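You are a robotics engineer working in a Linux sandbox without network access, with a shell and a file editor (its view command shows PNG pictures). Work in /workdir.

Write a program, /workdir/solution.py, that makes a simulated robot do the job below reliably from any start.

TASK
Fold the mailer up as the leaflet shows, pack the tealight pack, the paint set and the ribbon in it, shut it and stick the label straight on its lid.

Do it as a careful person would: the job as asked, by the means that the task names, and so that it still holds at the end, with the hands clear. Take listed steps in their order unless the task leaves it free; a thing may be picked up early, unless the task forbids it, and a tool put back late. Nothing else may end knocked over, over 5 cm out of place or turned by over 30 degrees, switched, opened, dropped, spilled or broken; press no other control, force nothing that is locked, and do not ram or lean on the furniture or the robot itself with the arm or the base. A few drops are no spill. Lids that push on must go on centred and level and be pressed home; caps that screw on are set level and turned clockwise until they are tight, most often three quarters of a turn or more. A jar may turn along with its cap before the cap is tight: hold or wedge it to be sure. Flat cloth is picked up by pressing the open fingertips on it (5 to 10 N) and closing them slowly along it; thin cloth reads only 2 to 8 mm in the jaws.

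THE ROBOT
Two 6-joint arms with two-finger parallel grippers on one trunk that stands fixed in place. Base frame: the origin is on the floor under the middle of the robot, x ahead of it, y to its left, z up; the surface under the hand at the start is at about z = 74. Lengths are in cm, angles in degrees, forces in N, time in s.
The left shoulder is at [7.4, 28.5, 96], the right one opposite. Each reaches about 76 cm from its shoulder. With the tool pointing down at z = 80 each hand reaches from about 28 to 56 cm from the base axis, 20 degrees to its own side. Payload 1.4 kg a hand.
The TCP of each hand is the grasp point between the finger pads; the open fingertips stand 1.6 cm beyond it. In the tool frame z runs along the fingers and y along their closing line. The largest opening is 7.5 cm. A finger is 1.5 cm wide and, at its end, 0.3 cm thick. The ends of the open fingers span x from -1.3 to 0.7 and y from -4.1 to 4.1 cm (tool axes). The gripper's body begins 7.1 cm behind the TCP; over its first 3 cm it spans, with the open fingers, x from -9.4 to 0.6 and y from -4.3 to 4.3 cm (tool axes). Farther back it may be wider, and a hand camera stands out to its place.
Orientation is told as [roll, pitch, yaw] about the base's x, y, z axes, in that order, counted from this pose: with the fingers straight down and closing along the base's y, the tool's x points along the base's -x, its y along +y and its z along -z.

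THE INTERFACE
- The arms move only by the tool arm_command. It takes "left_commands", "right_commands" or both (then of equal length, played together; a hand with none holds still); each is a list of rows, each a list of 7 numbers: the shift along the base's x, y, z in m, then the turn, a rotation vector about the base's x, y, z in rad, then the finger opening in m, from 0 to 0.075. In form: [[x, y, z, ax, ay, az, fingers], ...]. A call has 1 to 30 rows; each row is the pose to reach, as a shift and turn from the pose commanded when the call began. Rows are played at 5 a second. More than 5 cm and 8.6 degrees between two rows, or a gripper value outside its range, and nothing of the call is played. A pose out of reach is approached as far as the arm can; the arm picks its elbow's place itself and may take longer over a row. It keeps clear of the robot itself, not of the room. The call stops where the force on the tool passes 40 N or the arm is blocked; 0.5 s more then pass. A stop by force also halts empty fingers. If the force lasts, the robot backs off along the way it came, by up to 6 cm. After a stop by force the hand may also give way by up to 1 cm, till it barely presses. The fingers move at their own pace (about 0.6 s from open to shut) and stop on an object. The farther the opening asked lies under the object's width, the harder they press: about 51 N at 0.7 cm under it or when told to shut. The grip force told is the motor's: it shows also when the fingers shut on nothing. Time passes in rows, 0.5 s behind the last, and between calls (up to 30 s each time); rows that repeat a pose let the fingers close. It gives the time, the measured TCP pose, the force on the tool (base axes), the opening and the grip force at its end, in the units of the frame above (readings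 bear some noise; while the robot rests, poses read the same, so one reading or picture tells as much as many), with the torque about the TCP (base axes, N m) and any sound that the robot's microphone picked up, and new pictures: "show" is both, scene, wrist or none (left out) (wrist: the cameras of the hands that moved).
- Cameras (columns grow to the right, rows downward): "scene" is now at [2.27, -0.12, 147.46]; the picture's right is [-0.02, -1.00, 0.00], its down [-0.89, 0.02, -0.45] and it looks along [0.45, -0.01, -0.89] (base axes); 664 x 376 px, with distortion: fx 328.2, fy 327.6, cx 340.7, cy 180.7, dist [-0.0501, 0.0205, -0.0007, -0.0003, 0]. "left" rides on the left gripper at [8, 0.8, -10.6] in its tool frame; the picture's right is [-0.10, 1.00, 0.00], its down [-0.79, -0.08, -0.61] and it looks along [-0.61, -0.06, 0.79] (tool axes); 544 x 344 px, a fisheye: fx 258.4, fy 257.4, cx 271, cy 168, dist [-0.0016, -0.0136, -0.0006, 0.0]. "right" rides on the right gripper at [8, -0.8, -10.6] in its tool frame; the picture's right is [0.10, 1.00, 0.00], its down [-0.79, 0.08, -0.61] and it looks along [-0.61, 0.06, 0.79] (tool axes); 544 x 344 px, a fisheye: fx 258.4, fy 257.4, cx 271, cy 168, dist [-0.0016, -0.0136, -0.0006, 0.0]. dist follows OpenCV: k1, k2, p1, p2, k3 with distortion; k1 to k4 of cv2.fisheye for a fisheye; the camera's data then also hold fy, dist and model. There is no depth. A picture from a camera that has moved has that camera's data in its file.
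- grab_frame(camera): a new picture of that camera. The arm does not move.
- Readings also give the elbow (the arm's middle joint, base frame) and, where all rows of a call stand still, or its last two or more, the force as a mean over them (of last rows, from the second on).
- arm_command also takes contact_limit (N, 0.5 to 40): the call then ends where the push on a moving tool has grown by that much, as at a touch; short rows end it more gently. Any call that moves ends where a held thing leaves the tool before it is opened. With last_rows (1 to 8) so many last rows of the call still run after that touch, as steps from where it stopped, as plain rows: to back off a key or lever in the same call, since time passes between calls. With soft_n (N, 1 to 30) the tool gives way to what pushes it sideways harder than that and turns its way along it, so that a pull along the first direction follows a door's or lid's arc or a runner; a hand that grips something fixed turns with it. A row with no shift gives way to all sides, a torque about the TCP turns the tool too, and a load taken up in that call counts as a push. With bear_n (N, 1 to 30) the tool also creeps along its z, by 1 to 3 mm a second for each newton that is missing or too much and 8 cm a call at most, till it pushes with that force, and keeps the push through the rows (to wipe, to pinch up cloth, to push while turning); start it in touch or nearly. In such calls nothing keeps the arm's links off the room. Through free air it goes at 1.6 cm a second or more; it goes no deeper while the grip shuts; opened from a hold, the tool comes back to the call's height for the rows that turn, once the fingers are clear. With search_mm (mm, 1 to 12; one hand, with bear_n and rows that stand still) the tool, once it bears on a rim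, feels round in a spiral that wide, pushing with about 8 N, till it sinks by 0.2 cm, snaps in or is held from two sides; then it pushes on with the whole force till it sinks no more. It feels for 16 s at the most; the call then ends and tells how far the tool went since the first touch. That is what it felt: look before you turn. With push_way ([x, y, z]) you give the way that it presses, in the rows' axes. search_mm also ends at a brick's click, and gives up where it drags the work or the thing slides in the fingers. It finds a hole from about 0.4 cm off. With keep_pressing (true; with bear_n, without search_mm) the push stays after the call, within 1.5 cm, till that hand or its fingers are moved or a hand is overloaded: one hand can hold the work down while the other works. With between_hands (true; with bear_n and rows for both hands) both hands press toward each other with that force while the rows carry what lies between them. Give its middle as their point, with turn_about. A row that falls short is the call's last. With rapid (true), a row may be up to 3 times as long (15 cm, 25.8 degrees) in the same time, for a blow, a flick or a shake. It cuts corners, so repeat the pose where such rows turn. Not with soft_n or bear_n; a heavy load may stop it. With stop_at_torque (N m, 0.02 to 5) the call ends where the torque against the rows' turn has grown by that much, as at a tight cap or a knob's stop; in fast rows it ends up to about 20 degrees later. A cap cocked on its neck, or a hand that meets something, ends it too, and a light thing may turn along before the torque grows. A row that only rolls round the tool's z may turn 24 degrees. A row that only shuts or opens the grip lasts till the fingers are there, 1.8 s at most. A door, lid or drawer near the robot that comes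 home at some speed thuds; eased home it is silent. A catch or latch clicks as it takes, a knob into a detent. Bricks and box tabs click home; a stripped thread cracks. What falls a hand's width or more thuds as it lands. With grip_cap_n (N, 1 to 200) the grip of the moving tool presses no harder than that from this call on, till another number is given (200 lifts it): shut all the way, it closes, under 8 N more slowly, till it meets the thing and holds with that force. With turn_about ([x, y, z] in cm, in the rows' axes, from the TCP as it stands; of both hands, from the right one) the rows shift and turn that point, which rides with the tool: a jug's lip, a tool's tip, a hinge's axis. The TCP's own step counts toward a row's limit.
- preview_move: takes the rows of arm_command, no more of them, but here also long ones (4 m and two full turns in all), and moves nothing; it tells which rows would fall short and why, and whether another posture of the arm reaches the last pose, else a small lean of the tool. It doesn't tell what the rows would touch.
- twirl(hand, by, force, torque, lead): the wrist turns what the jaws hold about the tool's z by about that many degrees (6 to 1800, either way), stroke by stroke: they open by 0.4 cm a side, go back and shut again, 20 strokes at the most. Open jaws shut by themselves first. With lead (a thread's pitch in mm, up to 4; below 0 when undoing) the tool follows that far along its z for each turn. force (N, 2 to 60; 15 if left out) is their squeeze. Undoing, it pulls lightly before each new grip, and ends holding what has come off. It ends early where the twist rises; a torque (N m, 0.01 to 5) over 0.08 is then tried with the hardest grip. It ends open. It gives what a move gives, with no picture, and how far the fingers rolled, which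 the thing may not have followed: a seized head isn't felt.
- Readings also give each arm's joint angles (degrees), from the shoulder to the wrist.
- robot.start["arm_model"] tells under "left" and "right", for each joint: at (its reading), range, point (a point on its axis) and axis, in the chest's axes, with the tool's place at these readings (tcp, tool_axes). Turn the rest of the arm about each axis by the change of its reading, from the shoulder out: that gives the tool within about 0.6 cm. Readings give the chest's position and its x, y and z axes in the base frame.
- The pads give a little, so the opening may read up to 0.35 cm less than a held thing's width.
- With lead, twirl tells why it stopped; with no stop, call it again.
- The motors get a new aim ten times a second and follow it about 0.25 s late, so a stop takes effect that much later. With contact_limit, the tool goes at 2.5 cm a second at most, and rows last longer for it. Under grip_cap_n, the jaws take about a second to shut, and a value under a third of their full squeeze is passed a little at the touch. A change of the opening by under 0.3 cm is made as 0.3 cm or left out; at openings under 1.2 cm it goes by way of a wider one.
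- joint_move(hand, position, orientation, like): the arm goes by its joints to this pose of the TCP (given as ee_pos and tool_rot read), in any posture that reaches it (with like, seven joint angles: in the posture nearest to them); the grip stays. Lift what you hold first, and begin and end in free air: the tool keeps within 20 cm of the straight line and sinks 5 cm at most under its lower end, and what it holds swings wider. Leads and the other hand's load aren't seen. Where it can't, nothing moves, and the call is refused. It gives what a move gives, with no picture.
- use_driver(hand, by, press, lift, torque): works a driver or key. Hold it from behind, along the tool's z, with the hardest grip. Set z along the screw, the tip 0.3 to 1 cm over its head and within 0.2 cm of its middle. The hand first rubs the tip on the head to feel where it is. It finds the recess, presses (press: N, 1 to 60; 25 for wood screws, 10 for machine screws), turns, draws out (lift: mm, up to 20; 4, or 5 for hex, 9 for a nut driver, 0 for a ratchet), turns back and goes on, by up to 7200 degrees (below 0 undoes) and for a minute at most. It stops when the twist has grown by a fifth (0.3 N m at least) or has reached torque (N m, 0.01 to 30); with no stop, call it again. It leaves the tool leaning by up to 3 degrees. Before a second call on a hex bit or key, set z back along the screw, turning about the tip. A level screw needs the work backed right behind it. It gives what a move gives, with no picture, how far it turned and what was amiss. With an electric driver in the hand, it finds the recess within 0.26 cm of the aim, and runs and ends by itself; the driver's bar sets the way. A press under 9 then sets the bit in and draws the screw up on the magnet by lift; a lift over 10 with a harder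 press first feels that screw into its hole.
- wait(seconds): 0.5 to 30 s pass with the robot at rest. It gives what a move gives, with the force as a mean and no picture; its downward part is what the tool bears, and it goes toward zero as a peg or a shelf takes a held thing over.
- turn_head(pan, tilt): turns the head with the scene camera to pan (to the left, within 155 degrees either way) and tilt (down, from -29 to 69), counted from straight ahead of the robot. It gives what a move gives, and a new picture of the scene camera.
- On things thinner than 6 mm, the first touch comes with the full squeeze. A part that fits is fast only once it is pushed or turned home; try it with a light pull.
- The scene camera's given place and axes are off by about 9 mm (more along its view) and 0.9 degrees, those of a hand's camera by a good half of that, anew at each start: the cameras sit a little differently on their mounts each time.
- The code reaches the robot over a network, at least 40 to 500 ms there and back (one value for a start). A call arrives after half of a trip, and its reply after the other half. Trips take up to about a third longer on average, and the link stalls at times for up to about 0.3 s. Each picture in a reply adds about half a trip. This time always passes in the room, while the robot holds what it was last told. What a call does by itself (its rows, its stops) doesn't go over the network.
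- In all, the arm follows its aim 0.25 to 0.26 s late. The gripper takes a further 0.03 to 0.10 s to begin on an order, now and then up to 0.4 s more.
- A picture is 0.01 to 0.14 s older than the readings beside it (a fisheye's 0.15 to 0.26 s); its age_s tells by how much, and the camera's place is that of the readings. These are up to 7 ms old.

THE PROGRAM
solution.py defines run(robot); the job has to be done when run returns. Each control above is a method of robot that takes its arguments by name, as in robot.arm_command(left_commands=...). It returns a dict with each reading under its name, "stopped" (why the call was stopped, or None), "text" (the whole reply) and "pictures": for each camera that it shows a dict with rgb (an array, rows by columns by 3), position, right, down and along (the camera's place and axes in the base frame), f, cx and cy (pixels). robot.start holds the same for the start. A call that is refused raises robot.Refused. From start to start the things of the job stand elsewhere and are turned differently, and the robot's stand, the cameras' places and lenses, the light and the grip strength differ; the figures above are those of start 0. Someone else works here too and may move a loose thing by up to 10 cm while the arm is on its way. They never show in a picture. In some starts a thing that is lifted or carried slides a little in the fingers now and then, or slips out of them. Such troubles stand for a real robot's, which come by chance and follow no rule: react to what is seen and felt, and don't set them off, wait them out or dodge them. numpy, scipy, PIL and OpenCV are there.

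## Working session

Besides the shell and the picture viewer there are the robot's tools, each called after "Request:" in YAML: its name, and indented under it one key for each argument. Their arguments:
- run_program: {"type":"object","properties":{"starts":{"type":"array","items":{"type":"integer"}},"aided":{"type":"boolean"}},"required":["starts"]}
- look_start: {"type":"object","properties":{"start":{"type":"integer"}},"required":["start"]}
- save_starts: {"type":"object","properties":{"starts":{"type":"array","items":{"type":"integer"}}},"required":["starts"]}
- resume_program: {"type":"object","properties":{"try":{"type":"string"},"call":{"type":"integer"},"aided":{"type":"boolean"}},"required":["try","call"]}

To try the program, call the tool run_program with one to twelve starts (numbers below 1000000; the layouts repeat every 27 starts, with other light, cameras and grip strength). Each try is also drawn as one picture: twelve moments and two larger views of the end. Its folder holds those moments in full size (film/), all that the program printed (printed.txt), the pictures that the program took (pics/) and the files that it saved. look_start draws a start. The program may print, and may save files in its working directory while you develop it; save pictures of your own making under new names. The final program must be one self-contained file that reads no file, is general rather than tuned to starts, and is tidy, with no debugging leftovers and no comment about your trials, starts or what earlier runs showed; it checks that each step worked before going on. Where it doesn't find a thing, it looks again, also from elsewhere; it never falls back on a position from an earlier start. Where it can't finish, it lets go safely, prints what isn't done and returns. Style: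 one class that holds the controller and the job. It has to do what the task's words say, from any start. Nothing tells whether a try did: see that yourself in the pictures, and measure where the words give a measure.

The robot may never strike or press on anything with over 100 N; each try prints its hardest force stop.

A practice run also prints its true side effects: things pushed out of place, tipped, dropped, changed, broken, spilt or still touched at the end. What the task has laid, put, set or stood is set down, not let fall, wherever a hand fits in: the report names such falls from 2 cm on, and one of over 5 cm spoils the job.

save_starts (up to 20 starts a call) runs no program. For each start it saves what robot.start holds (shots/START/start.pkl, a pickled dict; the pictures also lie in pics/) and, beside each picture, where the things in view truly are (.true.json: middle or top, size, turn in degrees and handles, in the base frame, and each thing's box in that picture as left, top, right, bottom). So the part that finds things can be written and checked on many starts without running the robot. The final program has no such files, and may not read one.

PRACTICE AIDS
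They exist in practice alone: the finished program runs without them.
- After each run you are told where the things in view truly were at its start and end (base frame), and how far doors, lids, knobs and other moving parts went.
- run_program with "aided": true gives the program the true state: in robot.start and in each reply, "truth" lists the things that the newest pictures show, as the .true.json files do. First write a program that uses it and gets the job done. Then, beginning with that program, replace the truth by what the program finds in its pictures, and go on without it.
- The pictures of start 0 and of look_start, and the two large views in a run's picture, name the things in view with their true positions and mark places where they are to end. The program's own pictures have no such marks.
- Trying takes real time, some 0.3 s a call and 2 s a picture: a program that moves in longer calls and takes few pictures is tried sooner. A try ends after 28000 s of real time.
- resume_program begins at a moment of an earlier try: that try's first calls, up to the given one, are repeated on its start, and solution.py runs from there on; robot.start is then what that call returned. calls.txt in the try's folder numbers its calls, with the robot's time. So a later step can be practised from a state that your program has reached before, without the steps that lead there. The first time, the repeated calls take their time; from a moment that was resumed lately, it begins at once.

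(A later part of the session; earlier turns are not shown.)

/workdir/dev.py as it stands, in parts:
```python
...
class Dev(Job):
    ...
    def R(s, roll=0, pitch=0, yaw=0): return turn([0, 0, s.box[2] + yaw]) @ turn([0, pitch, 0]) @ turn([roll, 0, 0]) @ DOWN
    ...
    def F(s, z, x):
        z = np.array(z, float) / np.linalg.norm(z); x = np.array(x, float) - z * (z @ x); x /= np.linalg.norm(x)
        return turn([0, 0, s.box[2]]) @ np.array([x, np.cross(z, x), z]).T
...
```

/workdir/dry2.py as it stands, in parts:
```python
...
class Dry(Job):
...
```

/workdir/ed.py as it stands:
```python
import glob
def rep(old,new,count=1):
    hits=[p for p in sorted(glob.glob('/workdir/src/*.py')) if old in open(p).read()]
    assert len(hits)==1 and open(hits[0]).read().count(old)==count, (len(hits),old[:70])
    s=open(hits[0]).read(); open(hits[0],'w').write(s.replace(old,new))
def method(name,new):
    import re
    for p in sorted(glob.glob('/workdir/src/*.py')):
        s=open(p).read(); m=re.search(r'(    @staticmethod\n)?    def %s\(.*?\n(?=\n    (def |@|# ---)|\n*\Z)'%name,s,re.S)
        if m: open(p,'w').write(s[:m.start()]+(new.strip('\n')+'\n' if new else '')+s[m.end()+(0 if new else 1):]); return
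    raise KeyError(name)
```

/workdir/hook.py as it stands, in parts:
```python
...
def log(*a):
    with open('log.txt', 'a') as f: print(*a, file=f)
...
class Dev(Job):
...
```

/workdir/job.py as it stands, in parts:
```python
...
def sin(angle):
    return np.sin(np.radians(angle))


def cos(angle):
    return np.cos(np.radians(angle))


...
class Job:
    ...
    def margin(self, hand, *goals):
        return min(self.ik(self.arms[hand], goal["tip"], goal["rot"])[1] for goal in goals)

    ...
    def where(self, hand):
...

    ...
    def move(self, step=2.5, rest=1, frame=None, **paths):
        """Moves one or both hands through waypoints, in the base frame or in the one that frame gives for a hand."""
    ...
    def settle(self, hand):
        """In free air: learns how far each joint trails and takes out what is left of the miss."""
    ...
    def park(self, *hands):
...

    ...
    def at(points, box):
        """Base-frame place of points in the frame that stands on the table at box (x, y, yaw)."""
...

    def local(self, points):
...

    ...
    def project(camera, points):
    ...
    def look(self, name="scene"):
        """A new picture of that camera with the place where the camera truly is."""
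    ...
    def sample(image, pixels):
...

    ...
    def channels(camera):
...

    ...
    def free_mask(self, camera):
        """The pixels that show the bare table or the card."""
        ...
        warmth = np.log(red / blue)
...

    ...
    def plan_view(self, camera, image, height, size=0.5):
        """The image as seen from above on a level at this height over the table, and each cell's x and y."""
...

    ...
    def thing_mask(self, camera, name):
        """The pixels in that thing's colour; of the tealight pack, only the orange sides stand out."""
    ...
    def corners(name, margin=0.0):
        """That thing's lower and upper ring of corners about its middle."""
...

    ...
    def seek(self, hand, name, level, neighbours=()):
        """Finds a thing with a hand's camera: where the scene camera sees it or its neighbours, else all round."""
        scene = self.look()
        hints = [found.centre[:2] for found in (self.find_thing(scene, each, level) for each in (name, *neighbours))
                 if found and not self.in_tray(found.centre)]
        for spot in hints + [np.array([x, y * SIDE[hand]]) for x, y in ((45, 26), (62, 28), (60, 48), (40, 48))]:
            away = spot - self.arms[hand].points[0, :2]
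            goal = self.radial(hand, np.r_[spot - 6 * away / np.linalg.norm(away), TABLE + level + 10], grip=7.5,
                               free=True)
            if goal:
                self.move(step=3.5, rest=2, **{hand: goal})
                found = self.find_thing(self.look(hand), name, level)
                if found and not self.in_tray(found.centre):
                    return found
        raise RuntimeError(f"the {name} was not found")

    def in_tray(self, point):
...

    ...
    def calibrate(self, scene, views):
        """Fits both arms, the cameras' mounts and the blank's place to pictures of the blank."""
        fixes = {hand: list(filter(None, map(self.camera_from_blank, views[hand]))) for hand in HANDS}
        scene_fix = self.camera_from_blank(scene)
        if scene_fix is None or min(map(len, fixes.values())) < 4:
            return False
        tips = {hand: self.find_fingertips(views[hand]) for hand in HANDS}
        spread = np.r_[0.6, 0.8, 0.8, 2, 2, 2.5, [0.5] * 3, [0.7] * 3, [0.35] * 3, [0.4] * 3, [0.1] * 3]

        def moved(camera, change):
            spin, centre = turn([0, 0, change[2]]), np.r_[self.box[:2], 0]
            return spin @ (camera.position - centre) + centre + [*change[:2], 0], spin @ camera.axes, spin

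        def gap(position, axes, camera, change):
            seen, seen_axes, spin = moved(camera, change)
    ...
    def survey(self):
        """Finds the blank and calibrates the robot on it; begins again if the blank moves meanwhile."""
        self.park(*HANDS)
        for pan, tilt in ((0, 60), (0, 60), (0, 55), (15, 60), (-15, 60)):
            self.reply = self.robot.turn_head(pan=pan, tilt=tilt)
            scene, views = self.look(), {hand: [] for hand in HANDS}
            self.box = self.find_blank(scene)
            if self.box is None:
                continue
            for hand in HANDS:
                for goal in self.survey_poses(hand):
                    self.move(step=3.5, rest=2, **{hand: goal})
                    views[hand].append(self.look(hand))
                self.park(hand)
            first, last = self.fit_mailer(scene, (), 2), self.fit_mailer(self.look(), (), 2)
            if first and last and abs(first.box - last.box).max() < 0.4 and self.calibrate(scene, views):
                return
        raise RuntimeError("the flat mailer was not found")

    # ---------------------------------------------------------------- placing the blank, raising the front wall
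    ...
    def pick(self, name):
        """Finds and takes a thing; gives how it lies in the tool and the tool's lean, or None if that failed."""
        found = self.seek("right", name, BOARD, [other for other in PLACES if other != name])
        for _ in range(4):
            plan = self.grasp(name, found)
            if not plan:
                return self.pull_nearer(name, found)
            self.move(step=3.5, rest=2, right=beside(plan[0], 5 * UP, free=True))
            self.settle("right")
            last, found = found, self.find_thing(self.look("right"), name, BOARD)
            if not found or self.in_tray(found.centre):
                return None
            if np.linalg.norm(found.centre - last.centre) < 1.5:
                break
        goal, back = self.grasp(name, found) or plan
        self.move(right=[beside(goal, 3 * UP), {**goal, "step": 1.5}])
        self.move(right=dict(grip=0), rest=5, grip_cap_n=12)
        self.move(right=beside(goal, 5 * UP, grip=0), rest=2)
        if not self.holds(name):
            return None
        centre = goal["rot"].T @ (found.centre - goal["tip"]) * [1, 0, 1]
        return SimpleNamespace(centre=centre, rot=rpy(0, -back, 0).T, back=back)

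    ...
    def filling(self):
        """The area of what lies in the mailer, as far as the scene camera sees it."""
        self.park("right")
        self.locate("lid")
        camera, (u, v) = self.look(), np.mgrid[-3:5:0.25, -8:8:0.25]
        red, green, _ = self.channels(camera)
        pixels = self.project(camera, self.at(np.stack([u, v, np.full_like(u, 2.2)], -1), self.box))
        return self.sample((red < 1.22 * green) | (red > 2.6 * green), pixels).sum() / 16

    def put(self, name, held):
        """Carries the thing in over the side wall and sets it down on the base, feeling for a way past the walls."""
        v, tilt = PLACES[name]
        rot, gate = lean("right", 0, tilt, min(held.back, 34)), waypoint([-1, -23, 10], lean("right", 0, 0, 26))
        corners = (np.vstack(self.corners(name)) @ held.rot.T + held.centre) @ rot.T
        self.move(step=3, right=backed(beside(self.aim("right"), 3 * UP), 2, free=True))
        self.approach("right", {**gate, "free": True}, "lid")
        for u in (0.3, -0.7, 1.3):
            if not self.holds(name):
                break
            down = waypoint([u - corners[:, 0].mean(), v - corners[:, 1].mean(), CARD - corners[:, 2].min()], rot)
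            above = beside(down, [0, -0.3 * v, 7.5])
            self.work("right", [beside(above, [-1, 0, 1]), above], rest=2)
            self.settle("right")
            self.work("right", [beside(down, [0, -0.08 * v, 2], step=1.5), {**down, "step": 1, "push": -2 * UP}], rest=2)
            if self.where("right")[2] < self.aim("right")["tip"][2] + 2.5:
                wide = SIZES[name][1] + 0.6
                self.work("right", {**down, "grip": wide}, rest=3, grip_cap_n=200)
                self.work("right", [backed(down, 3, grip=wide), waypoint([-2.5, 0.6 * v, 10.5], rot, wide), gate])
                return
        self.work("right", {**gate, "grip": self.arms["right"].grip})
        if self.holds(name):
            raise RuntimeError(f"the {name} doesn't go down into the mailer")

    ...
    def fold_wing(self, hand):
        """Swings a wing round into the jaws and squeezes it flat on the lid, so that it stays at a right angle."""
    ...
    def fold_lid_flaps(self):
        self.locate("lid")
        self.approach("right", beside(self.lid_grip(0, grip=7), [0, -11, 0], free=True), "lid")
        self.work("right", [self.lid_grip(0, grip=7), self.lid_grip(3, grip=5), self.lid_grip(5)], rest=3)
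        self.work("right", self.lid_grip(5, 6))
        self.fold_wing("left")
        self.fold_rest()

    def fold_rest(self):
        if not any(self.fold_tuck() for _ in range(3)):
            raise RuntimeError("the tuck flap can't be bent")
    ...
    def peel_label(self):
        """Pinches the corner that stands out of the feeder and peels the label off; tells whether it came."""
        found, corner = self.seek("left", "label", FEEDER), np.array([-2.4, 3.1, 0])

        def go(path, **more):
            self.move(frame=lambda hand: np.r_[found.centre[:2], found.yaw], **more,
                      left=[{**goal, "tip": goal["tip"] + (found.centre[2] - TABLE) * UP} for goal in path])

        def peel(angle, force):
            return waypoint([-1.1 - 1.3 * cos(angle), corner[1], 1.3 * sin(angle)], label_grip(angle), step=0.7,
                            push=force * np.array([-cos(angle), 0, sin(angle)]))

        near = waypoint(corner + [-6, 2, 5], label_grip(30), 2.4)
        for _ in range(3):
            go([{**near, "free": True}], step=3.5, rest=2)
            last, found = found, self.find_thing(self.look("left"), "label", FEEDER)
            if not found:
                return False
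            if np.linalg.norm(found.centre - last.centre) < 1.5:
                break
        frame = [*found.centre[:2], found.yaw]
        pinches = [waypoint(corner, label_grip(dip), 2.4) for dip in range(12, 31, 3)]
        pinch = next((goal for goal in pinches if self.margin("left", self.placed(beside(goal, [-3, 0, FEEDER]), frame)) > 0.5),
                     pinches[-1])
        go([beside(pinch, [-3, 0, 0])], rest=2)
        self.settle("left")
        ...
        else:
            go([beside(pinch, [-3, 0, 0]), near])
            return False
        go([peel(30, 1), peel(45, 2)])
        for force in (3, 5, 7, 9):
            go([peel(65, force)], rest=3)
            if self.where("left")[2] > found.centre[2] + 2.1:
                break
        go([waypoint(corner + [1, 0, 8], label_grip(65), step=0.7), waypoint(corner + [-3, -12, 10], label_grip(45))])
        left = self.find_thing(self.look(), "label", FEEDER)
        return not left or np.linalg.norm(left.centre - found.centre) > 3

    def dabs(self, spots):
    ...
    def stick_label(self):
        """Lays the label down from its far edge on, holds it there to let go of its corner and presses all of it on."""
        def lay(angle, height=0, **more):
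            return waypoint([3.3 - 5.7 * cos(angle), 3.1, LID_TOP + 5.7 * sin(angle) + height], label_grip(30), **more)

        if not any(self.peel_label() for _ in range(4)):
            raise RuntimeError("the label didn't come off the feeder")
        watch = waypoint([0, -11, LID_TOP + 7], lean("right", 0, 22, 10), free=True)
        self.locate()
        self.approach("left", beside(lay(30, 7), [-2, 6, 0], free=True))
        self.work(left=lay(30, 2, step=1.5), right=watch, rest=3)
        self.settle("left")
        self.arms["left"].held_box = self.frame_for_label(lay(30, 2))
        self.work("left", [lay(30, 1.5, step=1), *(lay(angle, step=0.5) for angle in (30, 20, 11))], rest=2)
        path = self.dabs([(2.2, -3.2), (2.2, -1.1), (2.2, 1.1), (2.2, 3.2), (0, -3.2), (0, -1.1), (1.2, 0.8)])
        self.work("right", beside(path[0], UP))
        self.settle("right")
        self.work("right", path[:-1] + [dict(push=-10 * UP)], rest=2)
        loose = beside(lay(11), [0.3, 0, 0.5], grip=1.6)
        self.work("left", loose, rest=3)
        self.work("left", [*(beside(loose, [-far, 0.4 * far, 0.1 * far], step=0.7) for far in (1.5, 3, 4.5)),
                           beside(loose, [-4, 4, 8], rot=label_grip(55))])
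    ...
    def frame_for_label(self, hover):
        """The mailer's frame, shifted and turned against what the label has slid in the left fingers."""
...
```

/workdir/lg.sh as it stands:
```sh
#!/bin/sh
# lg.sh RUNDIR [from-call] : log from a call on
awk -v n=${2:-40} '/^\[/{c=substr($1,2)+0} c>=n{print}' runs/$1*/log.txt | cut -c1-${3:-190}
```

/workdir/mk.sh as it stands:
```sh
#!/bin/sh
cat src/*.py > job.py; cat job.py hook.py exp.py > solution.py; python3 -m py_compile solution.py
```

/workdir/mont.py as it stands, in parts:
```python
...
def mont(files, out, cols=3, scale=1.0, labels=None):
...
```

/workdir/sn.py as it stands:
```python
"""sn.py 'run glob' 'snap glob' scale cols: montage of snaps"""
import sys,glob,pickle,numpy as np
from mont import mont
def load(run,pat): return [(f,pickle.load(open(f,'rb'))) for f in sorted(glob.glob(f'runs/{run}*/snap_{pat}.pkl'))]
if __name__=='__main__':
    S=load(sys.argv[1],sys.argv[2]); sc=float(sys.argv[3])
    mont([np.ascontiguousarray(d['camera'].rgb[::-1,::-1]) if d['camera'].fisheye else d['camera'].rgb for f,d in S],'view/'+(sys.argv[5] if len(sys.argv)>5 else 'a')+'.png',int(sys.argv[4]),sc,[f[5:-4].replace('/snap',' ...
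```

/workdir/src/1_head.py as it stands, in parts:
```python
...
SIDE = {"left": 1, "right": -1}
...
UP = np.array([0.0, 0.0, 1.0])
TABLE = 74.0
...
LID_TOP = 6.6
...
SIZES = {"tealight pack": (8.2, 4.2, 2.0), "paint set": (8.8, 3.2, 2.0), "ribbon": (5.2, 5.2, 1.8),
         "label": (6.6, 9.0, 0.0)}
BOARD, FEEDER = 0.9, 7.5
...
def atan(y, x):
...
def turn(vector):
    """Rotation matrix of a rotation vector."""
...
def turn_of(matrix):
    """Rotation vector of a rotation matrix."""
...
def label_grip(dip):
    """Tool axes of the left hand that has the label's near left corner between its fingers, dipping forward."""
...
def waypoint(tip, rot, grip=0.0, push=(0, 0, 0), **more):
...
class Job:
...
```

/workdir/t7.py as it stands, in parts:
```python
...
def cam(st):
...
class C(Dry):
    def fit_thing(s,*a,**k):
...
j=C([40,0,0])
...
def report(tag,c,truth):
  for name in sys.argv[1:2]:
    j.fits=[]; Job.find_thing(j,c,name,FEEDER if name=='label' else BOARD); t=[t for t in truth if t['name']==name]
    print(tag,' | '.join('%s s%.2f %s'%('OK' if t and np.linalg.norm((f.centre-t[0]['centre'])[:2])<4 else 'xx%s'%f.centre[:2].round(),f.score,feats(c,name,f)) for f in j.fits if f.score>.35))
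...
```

View /workdir/view/a.png

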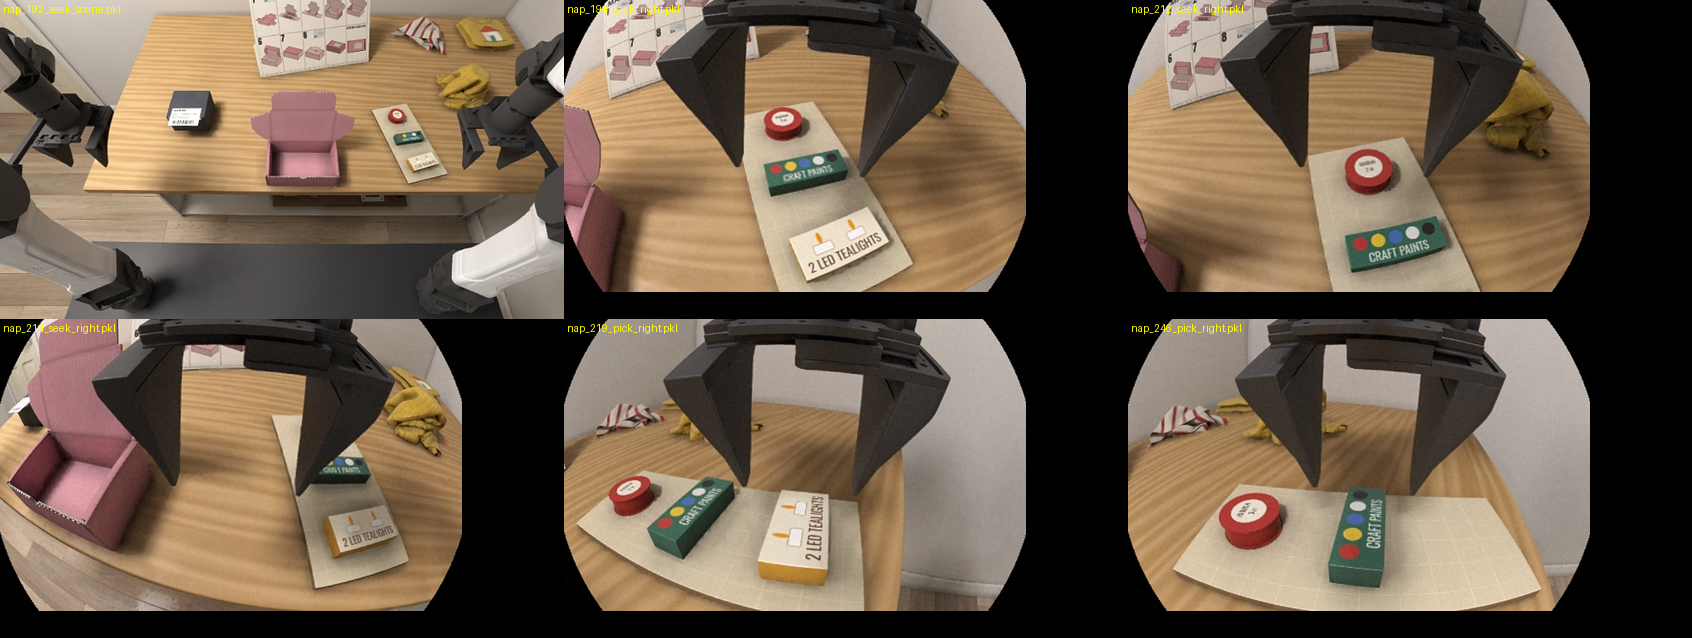

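```bash
cd /workdir; for n in ribbon 'paint set' label; do echo "== $n"; python3 t7.py "$n" | sed 's/ b\/r [0-9.]* g\/l [0-9.]*//g' | tr '\n' ';'; echo; done; for n in ribbon 'paint set'; do python3 t7.py "$n" 081 '*_[sp][ei][ec]k*' | sed 's/ b\/r [0-9.]* g\/l [0-9.]*//g; s/081nap_//; s/.pkl//'| tr '\n' ';'; echo; done
python3 - <<'E'
import json,numpy as np
P={}
for n in range(27):
  for c in('scene','right','left'):
    t=json.load(open(f'shots/{n}/pics/000_{c}.true.json')); t=t if isinstance(t,list) else t.get('things',t)
    for a in t:
        if 'mailer' not in a['name'] and 'centre' in a: P.setdefault(a['name'],[]).append(a['centre'])
for k,v in P.items(): print(k,len(v),np.min(v,0),np.max(v,0))
E
```

```text
== ribbon
0 OK s0.84;1 OK s0.83;2 OK s0.81;3 OK s0.87 | OK s0.89;4 OK s0.39;5 OK s0.84;6 OK s0.83;7 OK s0.90;8 OK s0.38;9 OK s0.81;10 OK s0.88;11 OK s0.36;12 OK s0.47;13 OK s0.37;14 OK s0.86;15 ;16 OK s0.86;17 OK s0.45;18 OK s0.90;19 OK s0.83;20 OK s0.46;21 OK s0.37;22 OK s0.88;23 OK s0.88;24 OK s0.88;25 OK s0.77;26 OK s0.46;
== paint set
0 OK s0.50;1 OK s0.79;2 OK s0.62;3 OK s0.62;4 OK s0.43;5 OK s0.68;6 OK s0.59;7 OK s0.73;8 OK s0.60;9 OK s0.63;10 OK s0.70;11 OK s0.47 | OK s0.49;12 OK s0.73;13 OK s0.66;14 OK s0.63;15 ;16 OK s0.82;17 OK s0.62;18 OK s0.77;19 OK s0.72;20 OK s0.73;21 OK s0.90;22 OK s0.89;23 OK s0.81;24 ;25 ;26 OK s0.83;
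== label
0 xx[15. 30.] s0.57 dark 1.63 | xx[47. 55.] s0.52 dark 1.33;1 xx[17. 31.] s0.67 dark 1.73 | xx[17. 32.] s0.71 dark 1.48 | OK s0.84 dark 0.74 | xx[54. 70.] s0.84 dark 1.59;2 xx[16. 27.] s0.68 dark 0.92 | xx[17. 28.] s0.53 dark 0.88 | xx[16. 29.] s0.67 dark 1.08 | xx[51. 40.] s0.60 dark 1.68 | xx[ 46. -44.] s0.42 dark 1.27 | xx[ 83. -21.] s0.40 dark 1.58;3 xx[15. 33.] s0.75 dark 1.19 | xx[19. 82.] s0.46 dark 1.16 | xx[15. 30.] s0.69 dark 1.19 | xx[15. 30.] s0.66 dark 1.14 | xx[ 36. -37.] s0.58 dark 0.90 | xx[ 36. -37.] s0.58 dark 0.91 | xx[46. 59.] s0.82 dark 1.42 | xx[ 41. -40.] s0.45 dark 0.96 | xx[45. 60.] s0.66 dark 1.71 | xx[62. 76.] s0.53 dark 1.14;4 xx[ 31. -34.] s0.41 dark 0.55 | OK s0.83 dark 0.69 | xx[43. 71.] s0.70 dark 1.71;5 xx[ 18. -54.] s0.60 dark 0.67 | xx[39. 64.] s0.81 dark 1.78 | xx[ 40. -38.] s0.39 dark 1.05 | xx[54. 80.] s0.84 dark 1.19;6 xx[17. 32.] s0.58 dark 1.40 | xx[15. 72.] s0.65 dark 1.25 | xx[ 37. -40.] s0.37 dark 0.59 | OK s0.90 dark 0.71 | xx[55. 63.] s0.57 dark 1.65;7 xx[15. 31.] s0.72 dark 1.79 | OK s0.79 dark 0.83 | xx[46. 61.] s0.78 dark 1.57 | xx[ 56. -35.] s0.53 dark 1.24 | xx[63. 77.] s0.61 dark 1.24 | xx[ 69. -17.] s0.63 dark 0.28;8 xx[15. 30.] s0.68 dark 1.66 | xx[29. 78.] s0.54 dark 0.96 | OK s0.64 dark 0.76 | xx[46. 54.] s0.62 dark 1.55 | xx[ 39. -40.] s0.73 dark 0.80 | xx[ 38. -38.] s0.76 dark 0.71 | xx[ 48. -29.] s0.54 dark 1.11;9 xx[37. 75.] s0.88 dark 2.08 | xx[ 51. -26.] s0.38 dark 1.24 | xx[ 50. -27.] s0.40 dark 1.48 | xx[ 61. -27.] s0.39 dark 1.34;10 xx[ 28. -41.] s0.43 dark 1.16 | xx[ 29. -41.] s0.43 dark 1.14 | xx[ 29. -40.] s0.40 dark 0.83 | xx[ 33. -41.] s0.45 dark 1.03 | OK s0.85 dark 0.79 | xx[ 45. -41.] s0.47 dark 1.13 | xx[47. 55.] s0.61 dark 1.02 | xx[ 69. -18.] s0.47 dark 1.18 | xx[ 79. -53.] s0.39 dark 0.96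;11 OK s0.89 dark 0.78 | xx[45. 75.] s0.59 dark 1.66;12 xx[25. 24.] s0.37 dark 1.72 | xx[15. 32.] s0.73 dark 1.16 | xx[43. 68.] s0.84 dark 1.84;13 xx[ 62. -35.] s0.39 dark 1.20;14 xx[ 29. -21.] s0.36 dark 0.46 | xx[ 25. -20.] s0.43 dark 0.90 | OK s0.82 dark 0.76 | OK s0.80 dark 0.76 | xx[ 83. -39.] s0.40 dark 1.13 | xx[ 80. -64.] s0.42 dark 1.10;15 xx[44. 60.] s0.81 dark 1.84 | xx[60. 75.] s0.81 dark 1.30;16 xx[ 27. -45.] s0.41 dark 1.03 | xx[ 26. -45.] s0.45 dark 1.08 | OK s0.60 dark 0.74 | xx[46. 55.] s0.52 dark 1.69;17 xx[ 20. -54.] s0.55 dark 0.69 | xx[17. 34.] s0.70 dark 1.06 | xx[35. 66.] s0.39 dark 0.32 | xx[ 51. -25.] s0.68 dark 1.23;18 xx[17. 32.] s0.59 dark 1.07 | xx[17. 32.] s0.59 dark 1.05 | xx[41. 74.] s0.37 dark 0.30 | OK s0.78 dark 0.72 | xx[ 51. -24.] s0.39 dark 1.30 | xx[61. 74.] s0.58 dark 1.00;19 OK s0.89 dark 0.83 | xx[48. 53.] s0.87 dark 1.55 | xx[ 38. -41.] s0.38 dark 1.18 | xx[47. 54.] s0.60 dark 1.70 | xx[ 82. -54.] s0.43 dark 1.10 | xx[ 82. -54.] s0.43 dark 1.11;20 xx[15. 31.] s0.79 dark 1.27 | xx[37. 57.] s0.87 dark 1.48;21 xx[20. 36.] s0.73 dark 0.89 | xx[25. 72.] s0.45 dark 0.66 | xx[37. 72.] s0.36 dark 0.67 | OK s0.70 dark 0.34 | xx[58. 77.] s0.68 dark 1.85 | xx[72. 48.] s0.46 dark 0.85;22 xx[44. 63.] s0.73 dark 1.50 | xx[63. 79.] s0.58 dark 1.26 | xx[ 71. -15.] s0.61 dark 0.54;23 xx[40. 66.] s0.80 dark 1.24 | xx[40. 67.] s0.75 dark 1.74 | xx[ 44. -30.] s0.50 dark 1.27 | xx[ 43. -25.] s0.37 dark 1.30 | xx[ 46. -41.] s0.48 dark 1.13;24 xx[16. 30.] s0.63 dark 1.62 | xx[ 37. -16.] s0.43 dark 0.37 | xx[38. 69.] s0.41 dark 0.72 | OK s0.88 dark 0.75;25 xx[ 36. -59.] s0.75 dark 0.00 | OK s0.62 dark 0.32 | xx[51. 56.] s0.50 dark 1.81 | xx[ 81. -67.] s0.38 dark 0.94;26 xx[ 49. -54.] s0.46 dark 1.14 | xx[ 45. -39.] s0.49 dark 1.10 | OK s0.82 dark 0.68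;
192_seek_scene OK s0.84;194_seek_right OK s0.92;200_seek_scene OK s0.84;202_seek_right OK s0.93;208_seek_scene OK s0.84;210_seek_right OK s0.93;212_seek_right OK s0.95;214_seek_right ;219_pick_right OK s0.94;240_seek_scene OK s0.83;242_seek_right OK s0.93;246_pick_right OK s0.97;265_seek_scene OK s0.84;267_seek_right OK s0.95;269_pick_right OK s0.97;
192_seek_scene OK s0.70;194_seek_right OK s0.92;200_seek_scene OK s0.70;202_seek_right OK s0.92;208_seek_scene OK s0.70;210_seek_right OK s0.92;212_seek_right OK s0.94;214_seek_right OK s0.60;219_pick_right OK s0.93;240_seek_scene OK s0.70;242_seek_right OK s0.92;246_pick_right OK s0.97;265_seek_scene OK s0.53 | OK s0.54;267_seek_right ;269_pick_right ;
tealight pack 81 [ 29.7 -57.4  75.9] [ 65.2 -14.9  75.9]
paint set 81 [ 31.5 -48.4  75.9] [ 66.4 -23.8  75.9]
ribbon 81 [ 29.  -50.8  75.8] [ 73.8 -21.8  75.8]
label 81 [39.2 26.  81.5] [54.5 46.  81.5]
project board 27 [ 38.  -48.4  74.4] [ 48.6 -29.3  74.4]
label feeder 3 [59.5 26.  77.7] [59.5 26.  77.7]
```

```bash
cd /workdir; python3 - <<'E'
from ed import *
method('find_thing','''
    def plausible(self, camera, name, fit):
        """The tealight pack has a pale, printed top, and a label that isn't on the lid has the dark feeder behind it."""
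        red, green, blue = self.channels(camera)
        grid = np.mgrid[-3:3.1:0.25, -1.5:1.6:0.25, 1:2].reshape(3, -1).T * [1, 1, SIZES[name][2] / 2]
        top, behind = (self.project(camera, points + fit.centre) for points in (grid @ fit.rot.T, grid / 2 + [6, 0, 0]))
        dark, light = np.percentile(self.sample(green, top), [3, 70])
        if name == "tealight pack":
            return np.median(self.sample(blue / red, top)) > 0.66 and dark < 0.85 * light
        return (name != "label" or self.in_tray(fit.centre)
                or self.sample((green < 0.65 * light) & (blue > 0.85 * red) & (green > 12), behind).mean() > 0.6)

    def find_thing(self, camera, name, level):
        """The best match for a thing that lies flat about this high over the table, or None."""
        mask, height = self.thing_mask(camera, name), level + SIZES[name][2] / 2
        plan, x, y = self.plan_view(camera, mask, height)
        _, _, blobs, middles = cv2.connectedComponentsWithStats(np.uint8(plan > 0.3))
        ways = np.diag([1.5, 1.5, 0, 0, 0, 40])[[0, 1, 5]]
        steps, yaws = np.arange(-3, 3.1, 0.5), [0] if name == "ribbon" else np.arange(-90, 90, 18) / 40
        guesses, fits = [np.array([a, b, yaw]) for a in steps for b in steps for yaw in yaws], []
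        for area, (column, row) in zip(blobs[1:, 4] / 4, middles[1:]):
            centre = np.array([x[0, 0] + row / 2, y[0, 0] + column / 2, TABLE + height])
            if 2 < area < 90 and 20 < centre[0] < 80 and abs(centre[1]) < 66 and self.in_tray(centre) == (level == LID_TOP):
                fits.append(self.fit_thing(camera, name, mask, centre, np.eye(3), ways, guesses))
        found = max((fit for fit in fits if fit.score > (0.55 if name == "label" else 0.45)
                     and self.plausible(camera, name, fit)), key=lambda fit: fit.score, default=None)
        if not found:
            return None
        around = self.project(camera, self.corners(name, 1)[0] @ found.rot.T + found.centre + UP)
        if level == BOARD and self.sample(self.free_mask(camera), around).mean() > 0.7:
            return self.find_thing(camera, name, 0)
        found.yaw = (atan(found.rot[1, 0], found.rot[0, 0]) + 90) % 180 - 90
        return found
''')
rep('''        scene = self.look()
        hints = [found.centre[:2] for found in (self.find_thing(scene, each, level) for each in (name, *neighbours))
                 if found and not self.in_tray(found.centre)]
        for spot in hints + [np.array([x, y * SIDE[hand]]) for x, y in ((45, 26), (62, 28), (60, 48), (40, 48))]:''',
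'''        self.park(hand)
        scene = self.look()
        hints = [found.centre[:2] for found in (self.find_thing(scene, each, level) for each in (name, *neighbours))
                 if found]
        round_about = np.array([(45, 26), (62, 28), (60, 48), (42, 50), (34, 36), (52, 38)]) * [1, SIDE[hand]]
        for spot in [*hints, *round_about]:''')
rep('''                if found and not self.in_tray(found.centre):
                    return found''','''                if found:
                    return found''')
rep('''            if not found or self.in_tray(found.centre):
                return None''','''            if not found:
                return None''')
rep('''for u in (0.3, -0.7, 1.3):''','''for u in (0.8, -0.2, 1.6):''')
rep('(red > 2.6 * green)','(red > 2.1 * green)')
rep('''        self.fold_wing("left")
        self.fold_rest()

    def fold_rest(self):
''','''        self.fold_wing("left")
''')
E
./mk.sh; cat > t8.py <<'E'
from t7 import *
E
python3 - <<'E'
import sys; sys.argv=['x','label','084','zzz']
exec(open('t7.py').read())
j.box=np.array([40,-100,0.])
out=[]
for n in range(27):
    t=json.load(open(f'shots/{n}/pics/000_scene.true.json')); t=t if isinstance(t,list) else t.get('things',t)
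    c=cam(pickle.load(open(f'shots/{n}/start.pkl','rb'))); j.fits=[]; f=Job.find_thing(j,c,'label',FEEDER); t=[a for a in t if a['name']=='label']
    out.append(f"{n}:{f and (f.centre-t[0]['centre'] if t else f.centre)[:2].round(1)}")
print(*out)
from sn import load
for run,pat,name in (('084','34[35]*','label'),('081','*_[sp][ei][ec]k*','tealight pack')):
  for f,d in load(run,pat):
    j.box=d['box']; F=Job.find_thing(j,d['camera'],name,FEEDER if name=='label' else BOARD); print(f[-18:-4],F and F.centre.round(1),end='; ')
E
cat > exp.py <<'E'
RESUME=('/workdir/runs/084_start5/ck_label.pkl','label')
WATCH={}
E
./mk.sh
```

```text
0:None 1:[2.7 0.4] 2:None 3:None 4:[2.  1.1] 5:None 6:[ 1.1 -0.7] 7:[1.4 1.1] 8:[ 0.3 -0.5] 9:None 10:[-0.4 -0.2] 11:[ 0. -1.] 12:None 13:None 14:[-0.5  0.9] 15:None 16:[-1.7 -2. ] 17:None 18:[2.3 0.1] 19:[0.7 0.1] 20:None 21:[ 1.7 -1.3] 22:None 23:None 24:[-1.  -2.1] 25:[ 0.6 -2.9] 26:[1.5 1.5]
343_seek_scene None; _345_seek_left [55.  29.5 81.5]; 192_seek_scene None; 194_seek_right None; 200_seek_scene None; 202_seek_right None; 208_seek_scene None; 210_seek_right None; 212_seek_right None; 214_seek_right [ 42.  -40.4  75.9]; 219_pick_right [ 41.8 -40.8  75.9]; 240_seek_scene None; 242_seek_right None; 246_pick_right None; 265_seek_scene None; 267_seek_right None; 269_pick_right None; 
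```

Request:
resume_program:
  try: "084_start5"
  call: 342
  aided: true

```text
start 5: the program ran to its end; ended at 858 s after 42 calls; force stops 0; side effects: none; picture: runs/085_start5/film.png
truly, at the start (base frame, cm): mailer middle [42.6, -3.6, 74.1], turned -86.0 degrees; tealight pack middle [42.2, -40.5, 75.9], turned -73.0 degrees; mailer inside top [43.0, -3.6, 74.3], turned -86.0 degrees; paint set middle [50.9, -38.3, 75.9], turned -80.0 degrees; ribbon middle [59.6, -36.1, 75.8], turned -76.0 degrees; label middle [54.5, 31.0, 81.5], turned -90.0 degrees; mailer left front ear middle [33.0, 7.7, 74.1], turned to -0.0 degrees (shut 90.0, open 0.0); mailer front wall middle [33.8, -4.3, 74.1], turned to -0.0 degrees (shut 90.0, open 0.0); mailer left outer wall middle [41.6, 9.4, 74.1], turned to -0.0 degrees (shut 90.0, open 0.0); mailer left wall top middle [41.3, 12.8, 74.1], turned to 0.0 degrees (shut 90.0, open 0.0); mailer left inner wall middle [41.0, 16.3, 74.1], turned to 0.0 degrees (shut 90.0, open 0.0); mailer left back ear middle [50.3, 9.0, 74.1], turned to 0.0 degrees (shut 90.0, open 0.0); mailer right front ear middle [34.9, -16.2, 74.1], turned to -0.0 degrees (shut 90.0, open 0.0); mailer back wall middle [51.4, -2.9, 74.1], turned to -0.0 degrees (shut 90.0, open 0.0); mailer right outer wall middle [43.6, -16.6, 74.1], turned to -0.0 degrees (shut 90.0, open 0.0); mailer right wall top middle [43.8, -20.0, 74.1], turned to 0.0 degrees (shut 90.0, open 0.0)
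truly, at the end (base frame, cm): mailer middle [39.3, -3.9, 74.1], turned -88.0 degrees; label middle [40.6, -1.7, 80.5], turned -85.0 degrees; mailer left wall top middle [39.0, 5.6, 80.4], turned to 91.1 degrees (shut 90.0, open 0.0); mailer right wall top middle [39.7, -13.4, 80.5], turned to 82.2 degrees (shut 90.0, open 0.0); project board middle [50.9, -38.3, 74.4], turned -76.0 degrees; mailer left outer wall middle [39.0, 6.0, 77.3], turned to 89.6 degrees (shut 90.0, open 0.0); mailer right outer wall middle [39.7, -13.7, 77.3], turned to 89.6 degrees (shut 90.0, open 0.0); mailer left inner wall middle [39.0, 5.2, 77.3], turned to 88.2 degrees (shut 90.0, open 0.0); mailer right inner wall middle [39.6, -13.0, 77.4], turned to 97.1 degrees (shut 90.0, open 0.0); label feeder middle [59.5, 31.0, 77.7], turned -90.0 degrees; mailer lid middle [39.4, -3.9, 80.2], turned to 91.2 degrees (shut 90.0, open 0.0); mailer front wall middle [33.7, -4.1, 77.3], turned to 89.2 degrees (shut 90.0, open 0.0); mailer back wall middle [44.9, -3.7, 77.3], turned to 91.2 degrees (shut 90.0, open 0.0)
truly, parts that move: mailer left front ear turns from 90 (shut) to 0 (open) degrees: -0 at the start, -0 to 89.5 on the way, 89.5 at the end; mailer front wall turns from 90 (shut) to 0 (open) degrees: -0 at the start, -0 to 91.2 on the way, 89.2 at the end; mailer left outer wall turns from 90 (shut) to 0 (open) degrees: -0 at the start, -0 to 89.6 on the way, 89.6 at the end; mailer left wall top turns from 90 (shut) to 0 (open) degrees: 0 at the start, 0 to 91.2 on the way, 91.1 at the end; mailer left inner wall turns from 90 (shut) to 0 (open) degrees: 0 at the start, 0 to 88.2 on the way, 88.2 at the end; mailer left back ear turns from 90 (shut) to 0 (open) degrees: 0 at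 the start, 0 to 0 on the way, 0 at the end; mailer right front ear turns from 90 (shut) to 0 (open) degrees: -0 at the start, -0 to 89.5 on the way, 89.5 at the end; mailer back wall turns from 90 (shut) to 0 (open) degrees: -0 at the start, -0 to 91.2 on the way, 91.2 at the end
```

```bash
cd /workdir; ./lg.sh 085 342 170; python3 sn.py 085 '*' 0.75 3
```

```text
[343] seek:655   | d[-0.1,-0.0,-0] L[-7.6,46.3,22.0]F[-1,-2,-2]g7.5/0
[345] seek:665   | d[-0.1,-0.0,-0] L[10.4,33.9,17.6]F[-2,0,-1]g7.5/0
[347] go:1304   | d[-0.1,-0.0,-0] L[8.0,40.0,12.2]F[1,0,-1]g2.4/0
[349] go:1304   | d[-0.1,-0.0,-0] L[11.6,37.9,7.4]F[0,0,1]g2.4/0
[353] go:1304   | d[-0.1,-0.0,-0] L[14.9,37.9,8.3]F[-2,0,1]g2.4/0
[356] peel_label:1328   | d[-0.1,-0.0,-0] L[14.2,37.6,8.0]F[-3,-1,1]g0.0/60
[357] go:1304   | d[-0.1,-0.0,-0] L[14.4,37.5,8.3]F[1,0,-1]g0.0/60
[358] go:1304   | d[-0.1,-0.0,-0] L[14.7,37.4,8.7]F[0,1,-1]g0.0/59
[359] go:1304   | d[-0.1,-0.0,-0] L[14.6,37.0,9.7]F[0,0,-1]g0.0/60
[360] go:1304   | d[-0.1,-0.0,-0] L[10.6,25.7,17.5]F[1,1,1]g0.0/60
[363] stick_label:1361   | d[-0.1,-0.0,-0] L[-3.7,9.2,16.5]F[0,-1,0]g0.0/61
[365] stick_label:1362   | d[-0.1,0.1,0] L[-1.9,3.1,11.2]F[0,0,0]g0.0/61 R[0.1,-11.1,13.5]F[0,0,0]g0.0/40
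[370] stick_label:1365   | d[-0.1,0.1,0] L[-0.9,5.0,7.6]F[1,2,0]g0.0/60
[371] stick_label:1367   | d[-0.1,0.1,0] R[2.3,-3.2,8.5]F[-1,0,-1]g0.0/41
[374] stick_label:1369   | d[-0.1,0.1,0] R[0.9,0.3,6.4]F[-1,-1,11]g0.0/40
[375] stick_label:1371   | d[-0.1,0.1,0] L[-0.5,4.8,8.3]F[0,0,-1]g1.6/0
[376] stick_label:1372   | d[-0.1,0.1,0] L[-4.8,8.6,16.5]F[0,0,0]g1.6/0
[380] stick_label:1375   | d[-0.2,0.1,0] R[-1.9,3.4,7.3]F[0,-1,0]g0.0/41
[381] stick_label:1376   | d[-0.2,0.1,0] R[0.2,-11.3,13.6]F[1,1,0]g0.0/41
[382] stick_label:1377   | d[-0.2,0.1,0] L[-3.1,28.1,17.2]F[-1,0,0]g0.0/46 R[-2.7,-28.4,17.1]F[2,1,0]g0.0/40
    fit 2 moved [-0.08  0.08  0.42] err [0.09 0.03 0.12] {'lid': 84} 242 0
== end call 384 t=856 cpu=4 [38.79 -3.71  1.9 ] ri=97 rt=82 rfe=90 li=88 ro=90 lt=91 lfe=90 lo=90 lbe=90 lw=92 B=91 L=91 F=89 rbe=90 rw=91 T=88
```

View /workdir/view/a.png

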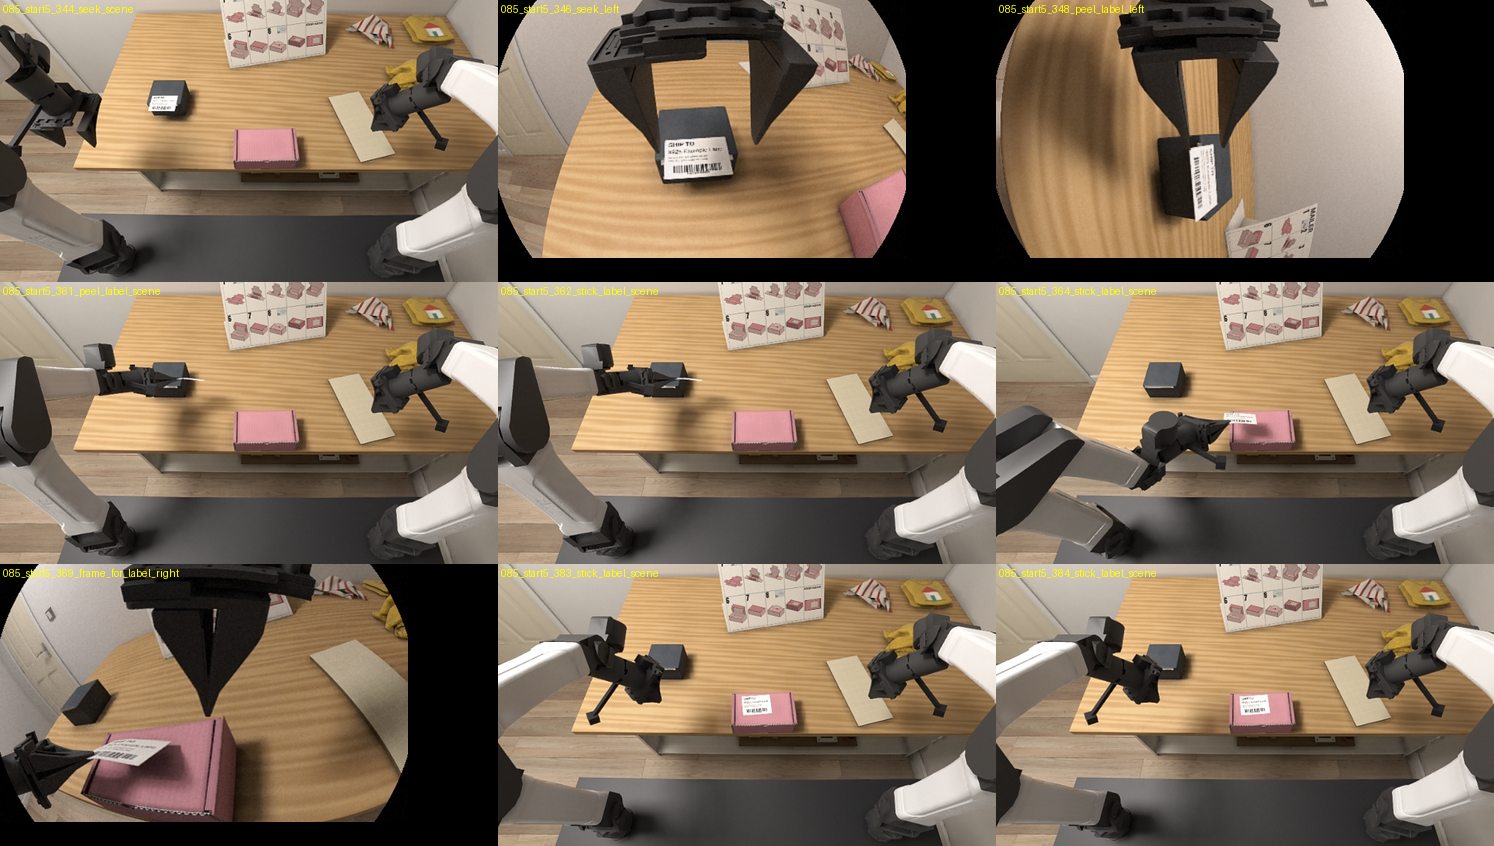

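```bash
cd /workdir; python3 - <<'E'
from dry2 import *
from sn import load
j=Dry([40,0,0])
for f,d in load('085','*'):
    j.box=d['box']; print(f[-28:],[(j.local(np.array(t['centre'])-np.r_[d['gauge'][:2],0]).round(1),round(t['yaw']+90-j.box[2]),t['tilt']) for t in d['truth'] if t['name']=='label'])
print([t for t in d['truth'] if t['name']=='label'])
E
cat runs/085*/printed.txt | tail; ls runs/085*/
```

```text
art5/snap_344_seek_scene.pkl [(array([16.1, 34.4,  7.5]), -2, 0)]
tart5/snap_346_seek_left.pkl [(array([16.1, 34.4,  7.5]), -2, 0)]
snap_348_peel_label_left.pkl [(array([16.1, 34.4,  7.5]), -2, 0)]
nap_361_peel_label_scene.pkl [(array([11.7, 22.8, 15.8]), -6, 50)]
ap_362_stick_label_scene.pkl [(array([11.7, 22.8, 15.8]), -6, 50)]
ap_364_stick_label_scene.pkl [(array([-2.2,  6.5, 15. ]), -3, 36)]
69_frame_for_label_right.pkl [(array([-0.4,  0.1,  9.7]), -2, 37)]
ap_383_stick_label_scene.pkl [(array([1.2, 2.2, 6.5]), 4, 2)]
ap_384_stick_label_scene.pkl [(array([1.3, 2.1, 6.5]), 3, 2)]
[{'name': 'label', 'centre': [40.6, -1.7, 80.5], 'size': [9.0, 6.6, 0.0], 'yaw': -85.0, 'tilt': 2, 'foot_top_z': [80.3, 80.7]}]
calls.txt
ck_end.pkl
ck_label.pkl
film
film.png
log.txt
pics
printed.txt
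snap_344_seek_scene.pkl
snap_346_seek_left.pkl
snap_348_peel_label_left.pkl
snap_361_peel_label_scene.pkl
snap_362_stick_label_scene.pkl
snap_364_stick_label_scene.pkl
snap_369_frame_for_label_right.pkl
snap_383_stick_label_scene.pkl
snap_384_stick_label_scene.pkl
solution.py
```

```bash
cd /workdir; python3 - <<'E'
from dry2 import *
from sn import load
from mont import mont
j=Dry([40,0,0]); f,d=load('085','369*')[0]; j.box=d['box']; c=d['camera']
spin=turn([0,0,j.box[2]]); rot=spin@turn([0,36,0]); tip=j.at([-1.65,3.1,11.4],j.box); centre=tip+rot@[2.4,-3.1,0]
ways = np.array([[*0.6 * rot[:, 0], 0, 0, 0], [*0.6 * rot[:, 1], 0, 0, 0], [0, 0, 0, *6 * rot[:, 2]],[*0.2 * rot[:, 2], *-5 * rot[:, 1]]])
m=j.thing_mask(c,'label')
fit=j.fit_thing(c,'label',m,centre,rot,ways,np.mgrid[-3:4, -3:4, -4:5, 0:1].reshape(4, -1).T * [1, 1, 1.2, 1])
print(j.local(centre),j.local(fit.centre),turn_of(rot.T@fit.rot),fit.score)
im=c.rgb.copy(); im[m>0]=(im[m>0]*.6+np.array([0,0,255])*.4).astype(np.uint8); im=cv2.resize(im,None,fx=3,fy=3)
for C,R,col in((centre,rot,(255,255,0)),(fit.centre,fit.rot,(0,255,0)),(j.at([-.4,.1,9.7],j.box),spin@turn([0,37,0]),(255,0,0))):
    cv2.polylines(im,[np.int32(3*j.project(c,j.corners('label')[0]@R.T+C)+1)],1,col)
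mont([np.ascontiguousarray(im[:600,800:][::-1,::-1])],'view/a.png',1,1,['x'])
for dip in (0,10,20):
  print(dip,[(x,y,round(J,1)) for x in (40,46,52) for y in (5,15) for J in [j.margin('left',waypoint([x,y,92],label_grip(dip)))]])
E
```

```text
[ 2.91640786e-01 -3.38201676e-16  9.98931539e+00] [-0.98882954 -1.80234038 10.91088113] [-2.68429870e-16  1.76980785e-01 -3.29340130e+00] 0.7697208957034557
0 [(40, 5, np.float64(-4.5)), (40, 15, np.float64(-6.2)), (46, 5, np.float64(-1.6)), (46, 15, np.float64(-2.6)), (52, 5, np.float64(0.9)), (52, 15, np.float64(0.2))]
10 [(40, 5, np.float64(0.5)), (40, 15, np.float64(-0.0)), (46, 5, np.float64(2.7)), (46, 15, np.float64(2.4)), (52, 5, np.float64(4.9)), (52, 15, np.float64(4.6))]
20 [(40, 5, np.float64(4.3)), (40, 15, np.float64(3.0)), (46, 5, np.float64(5.2)), (46, 15, np.float64(6.4)), (52, 5, np.float64(5.4)), (52, 15, np.float64(6.8))]
```

View /workdir/view/a.png

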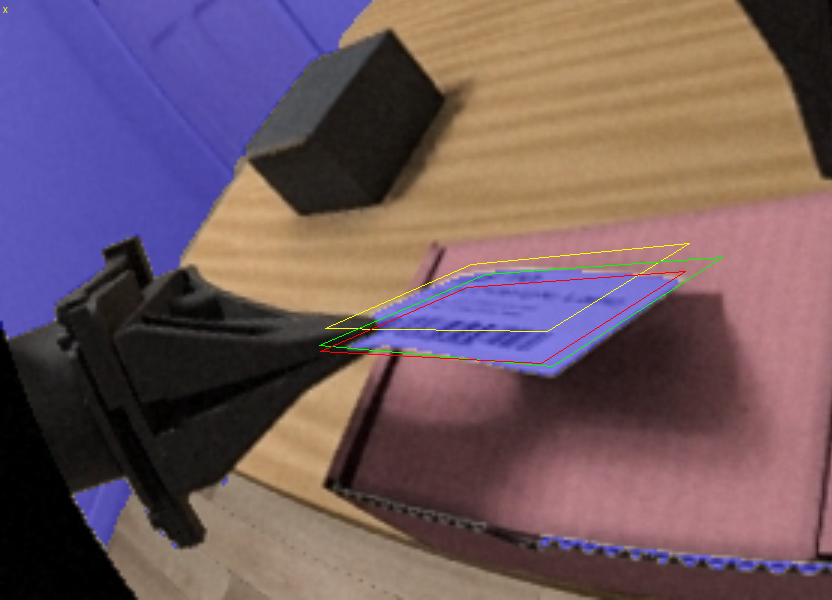

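```bash
cd /workdir; python3 - <<'E'
from ed import *
method('frame_for_label','''
    def label_slip(self):
        """Lets the label hang before the scene camera; gives how it has slid and turned in the fingers, or None."""
        hang = waypoint([42, 10, TABLE + 22], label_grip(100), free=True)
        self.move(left=hang, rest=3)
        self.settle("left")
        camera, rot = self.look(), turn([0, 100, 0])
        centre = hang["tip"] + rot @ [2.1, -3.1, 0]
        ways = np.array([[*0.6 * rot[:, 0], 0, 0, 0], [*0.6 * rot[:, 1], 0, 0, 0], [0, 0, 0, *6 * rot[:, 2]]])
        fit = self.fit_thing(camera, "label", self.thing_mask(camera, "label"), centre, rot, ways,
                             np.mgrid[-4:5, -4:5, -6:7].reshape(3, -1).T)
        return np.r_[((fit.centre - centre) @ rot)[:2], turn_of(rot.T @ fit.rot)[2]] if fit.score > 0.6 else None
''')
rep('''        go([waypoint(corner + [1, 0, 8], label_grip(65), step=0.7), waypoint(corner + [-3, -12, 10], label_grip(45))])
        left = self.find_thing(self.look(), "label", FEEDER)
        return not left or np.linalg.norm(left.centre - found.centre) > 3
''','''        go([waypoint(corner + [1, 0, 8], label_grip(65), step=0.7), waypoint(corner + [-3, -6, 12], label_grip(65))])
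        return self.label_slip()
''')
rep('''            if not found:
                return False
            if np.linalg.norm(found.centre - last.centre) < 1.5:
                break
        frame''','''            if not found:
                return None
            if np.linalg.norm(found.centre - last.centre) < 1.5:
                break
        frame''')
rep('''near])
            return False''','''near])
            return None''')
rep('peels the label off; tells whether it came.','peels the label off; gives its slip, or None.')
rep('''        if not any(self.peel_label() for _ in range(4)):
            raise''','''        slip = next((slip for slip in (self.peel_label() for _ in range(4)) if slip is not None), None)
        if slip is None:
            raise''')
rep('''        self.arms["left"].held_box = self.frame_for_label(lay(30, 2))
''','''        self.arms["left"].held_box = np.r_[self.at([-slip[0], -slip[1], 0], self.box)[:2], self.box[2] - slip[2]]
''')
rep('[3.3 - 5.7 * cos(angle), 3.1, LID_TOP + 5.7 * sin(angle) + height]','[3.3 - 5.4 * cos(angle), 3.1, LID_TOP + 5.4 * sin(angle) + height]')
E
cat >> hook.py <<'E'
def _slip(s):
    r = Job.label_slip(s); log('    slip', r, [(s.local(np.array(t['centre']) - np.r_[s.gauge[:2], 0]) - s.local(s.where('left')), t['yaw'], t['tilt']) for t in s.robot.truth if t['name'] == 'label']); return r
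Dev.label_slip = _slip
E
python3 -c "
from dry2 import *
exec(open('job.py').read().split('class Job')[0])
j=Dry([40,0,0]); print([round(j.margin('left',waypoint([x,10,96],label_grip(100))),1) for x in (36,42,46)])"; ./mk.sh
```

```text
[np.float64(3.8), np.float64(4.2), np.float64(2.7)]
```

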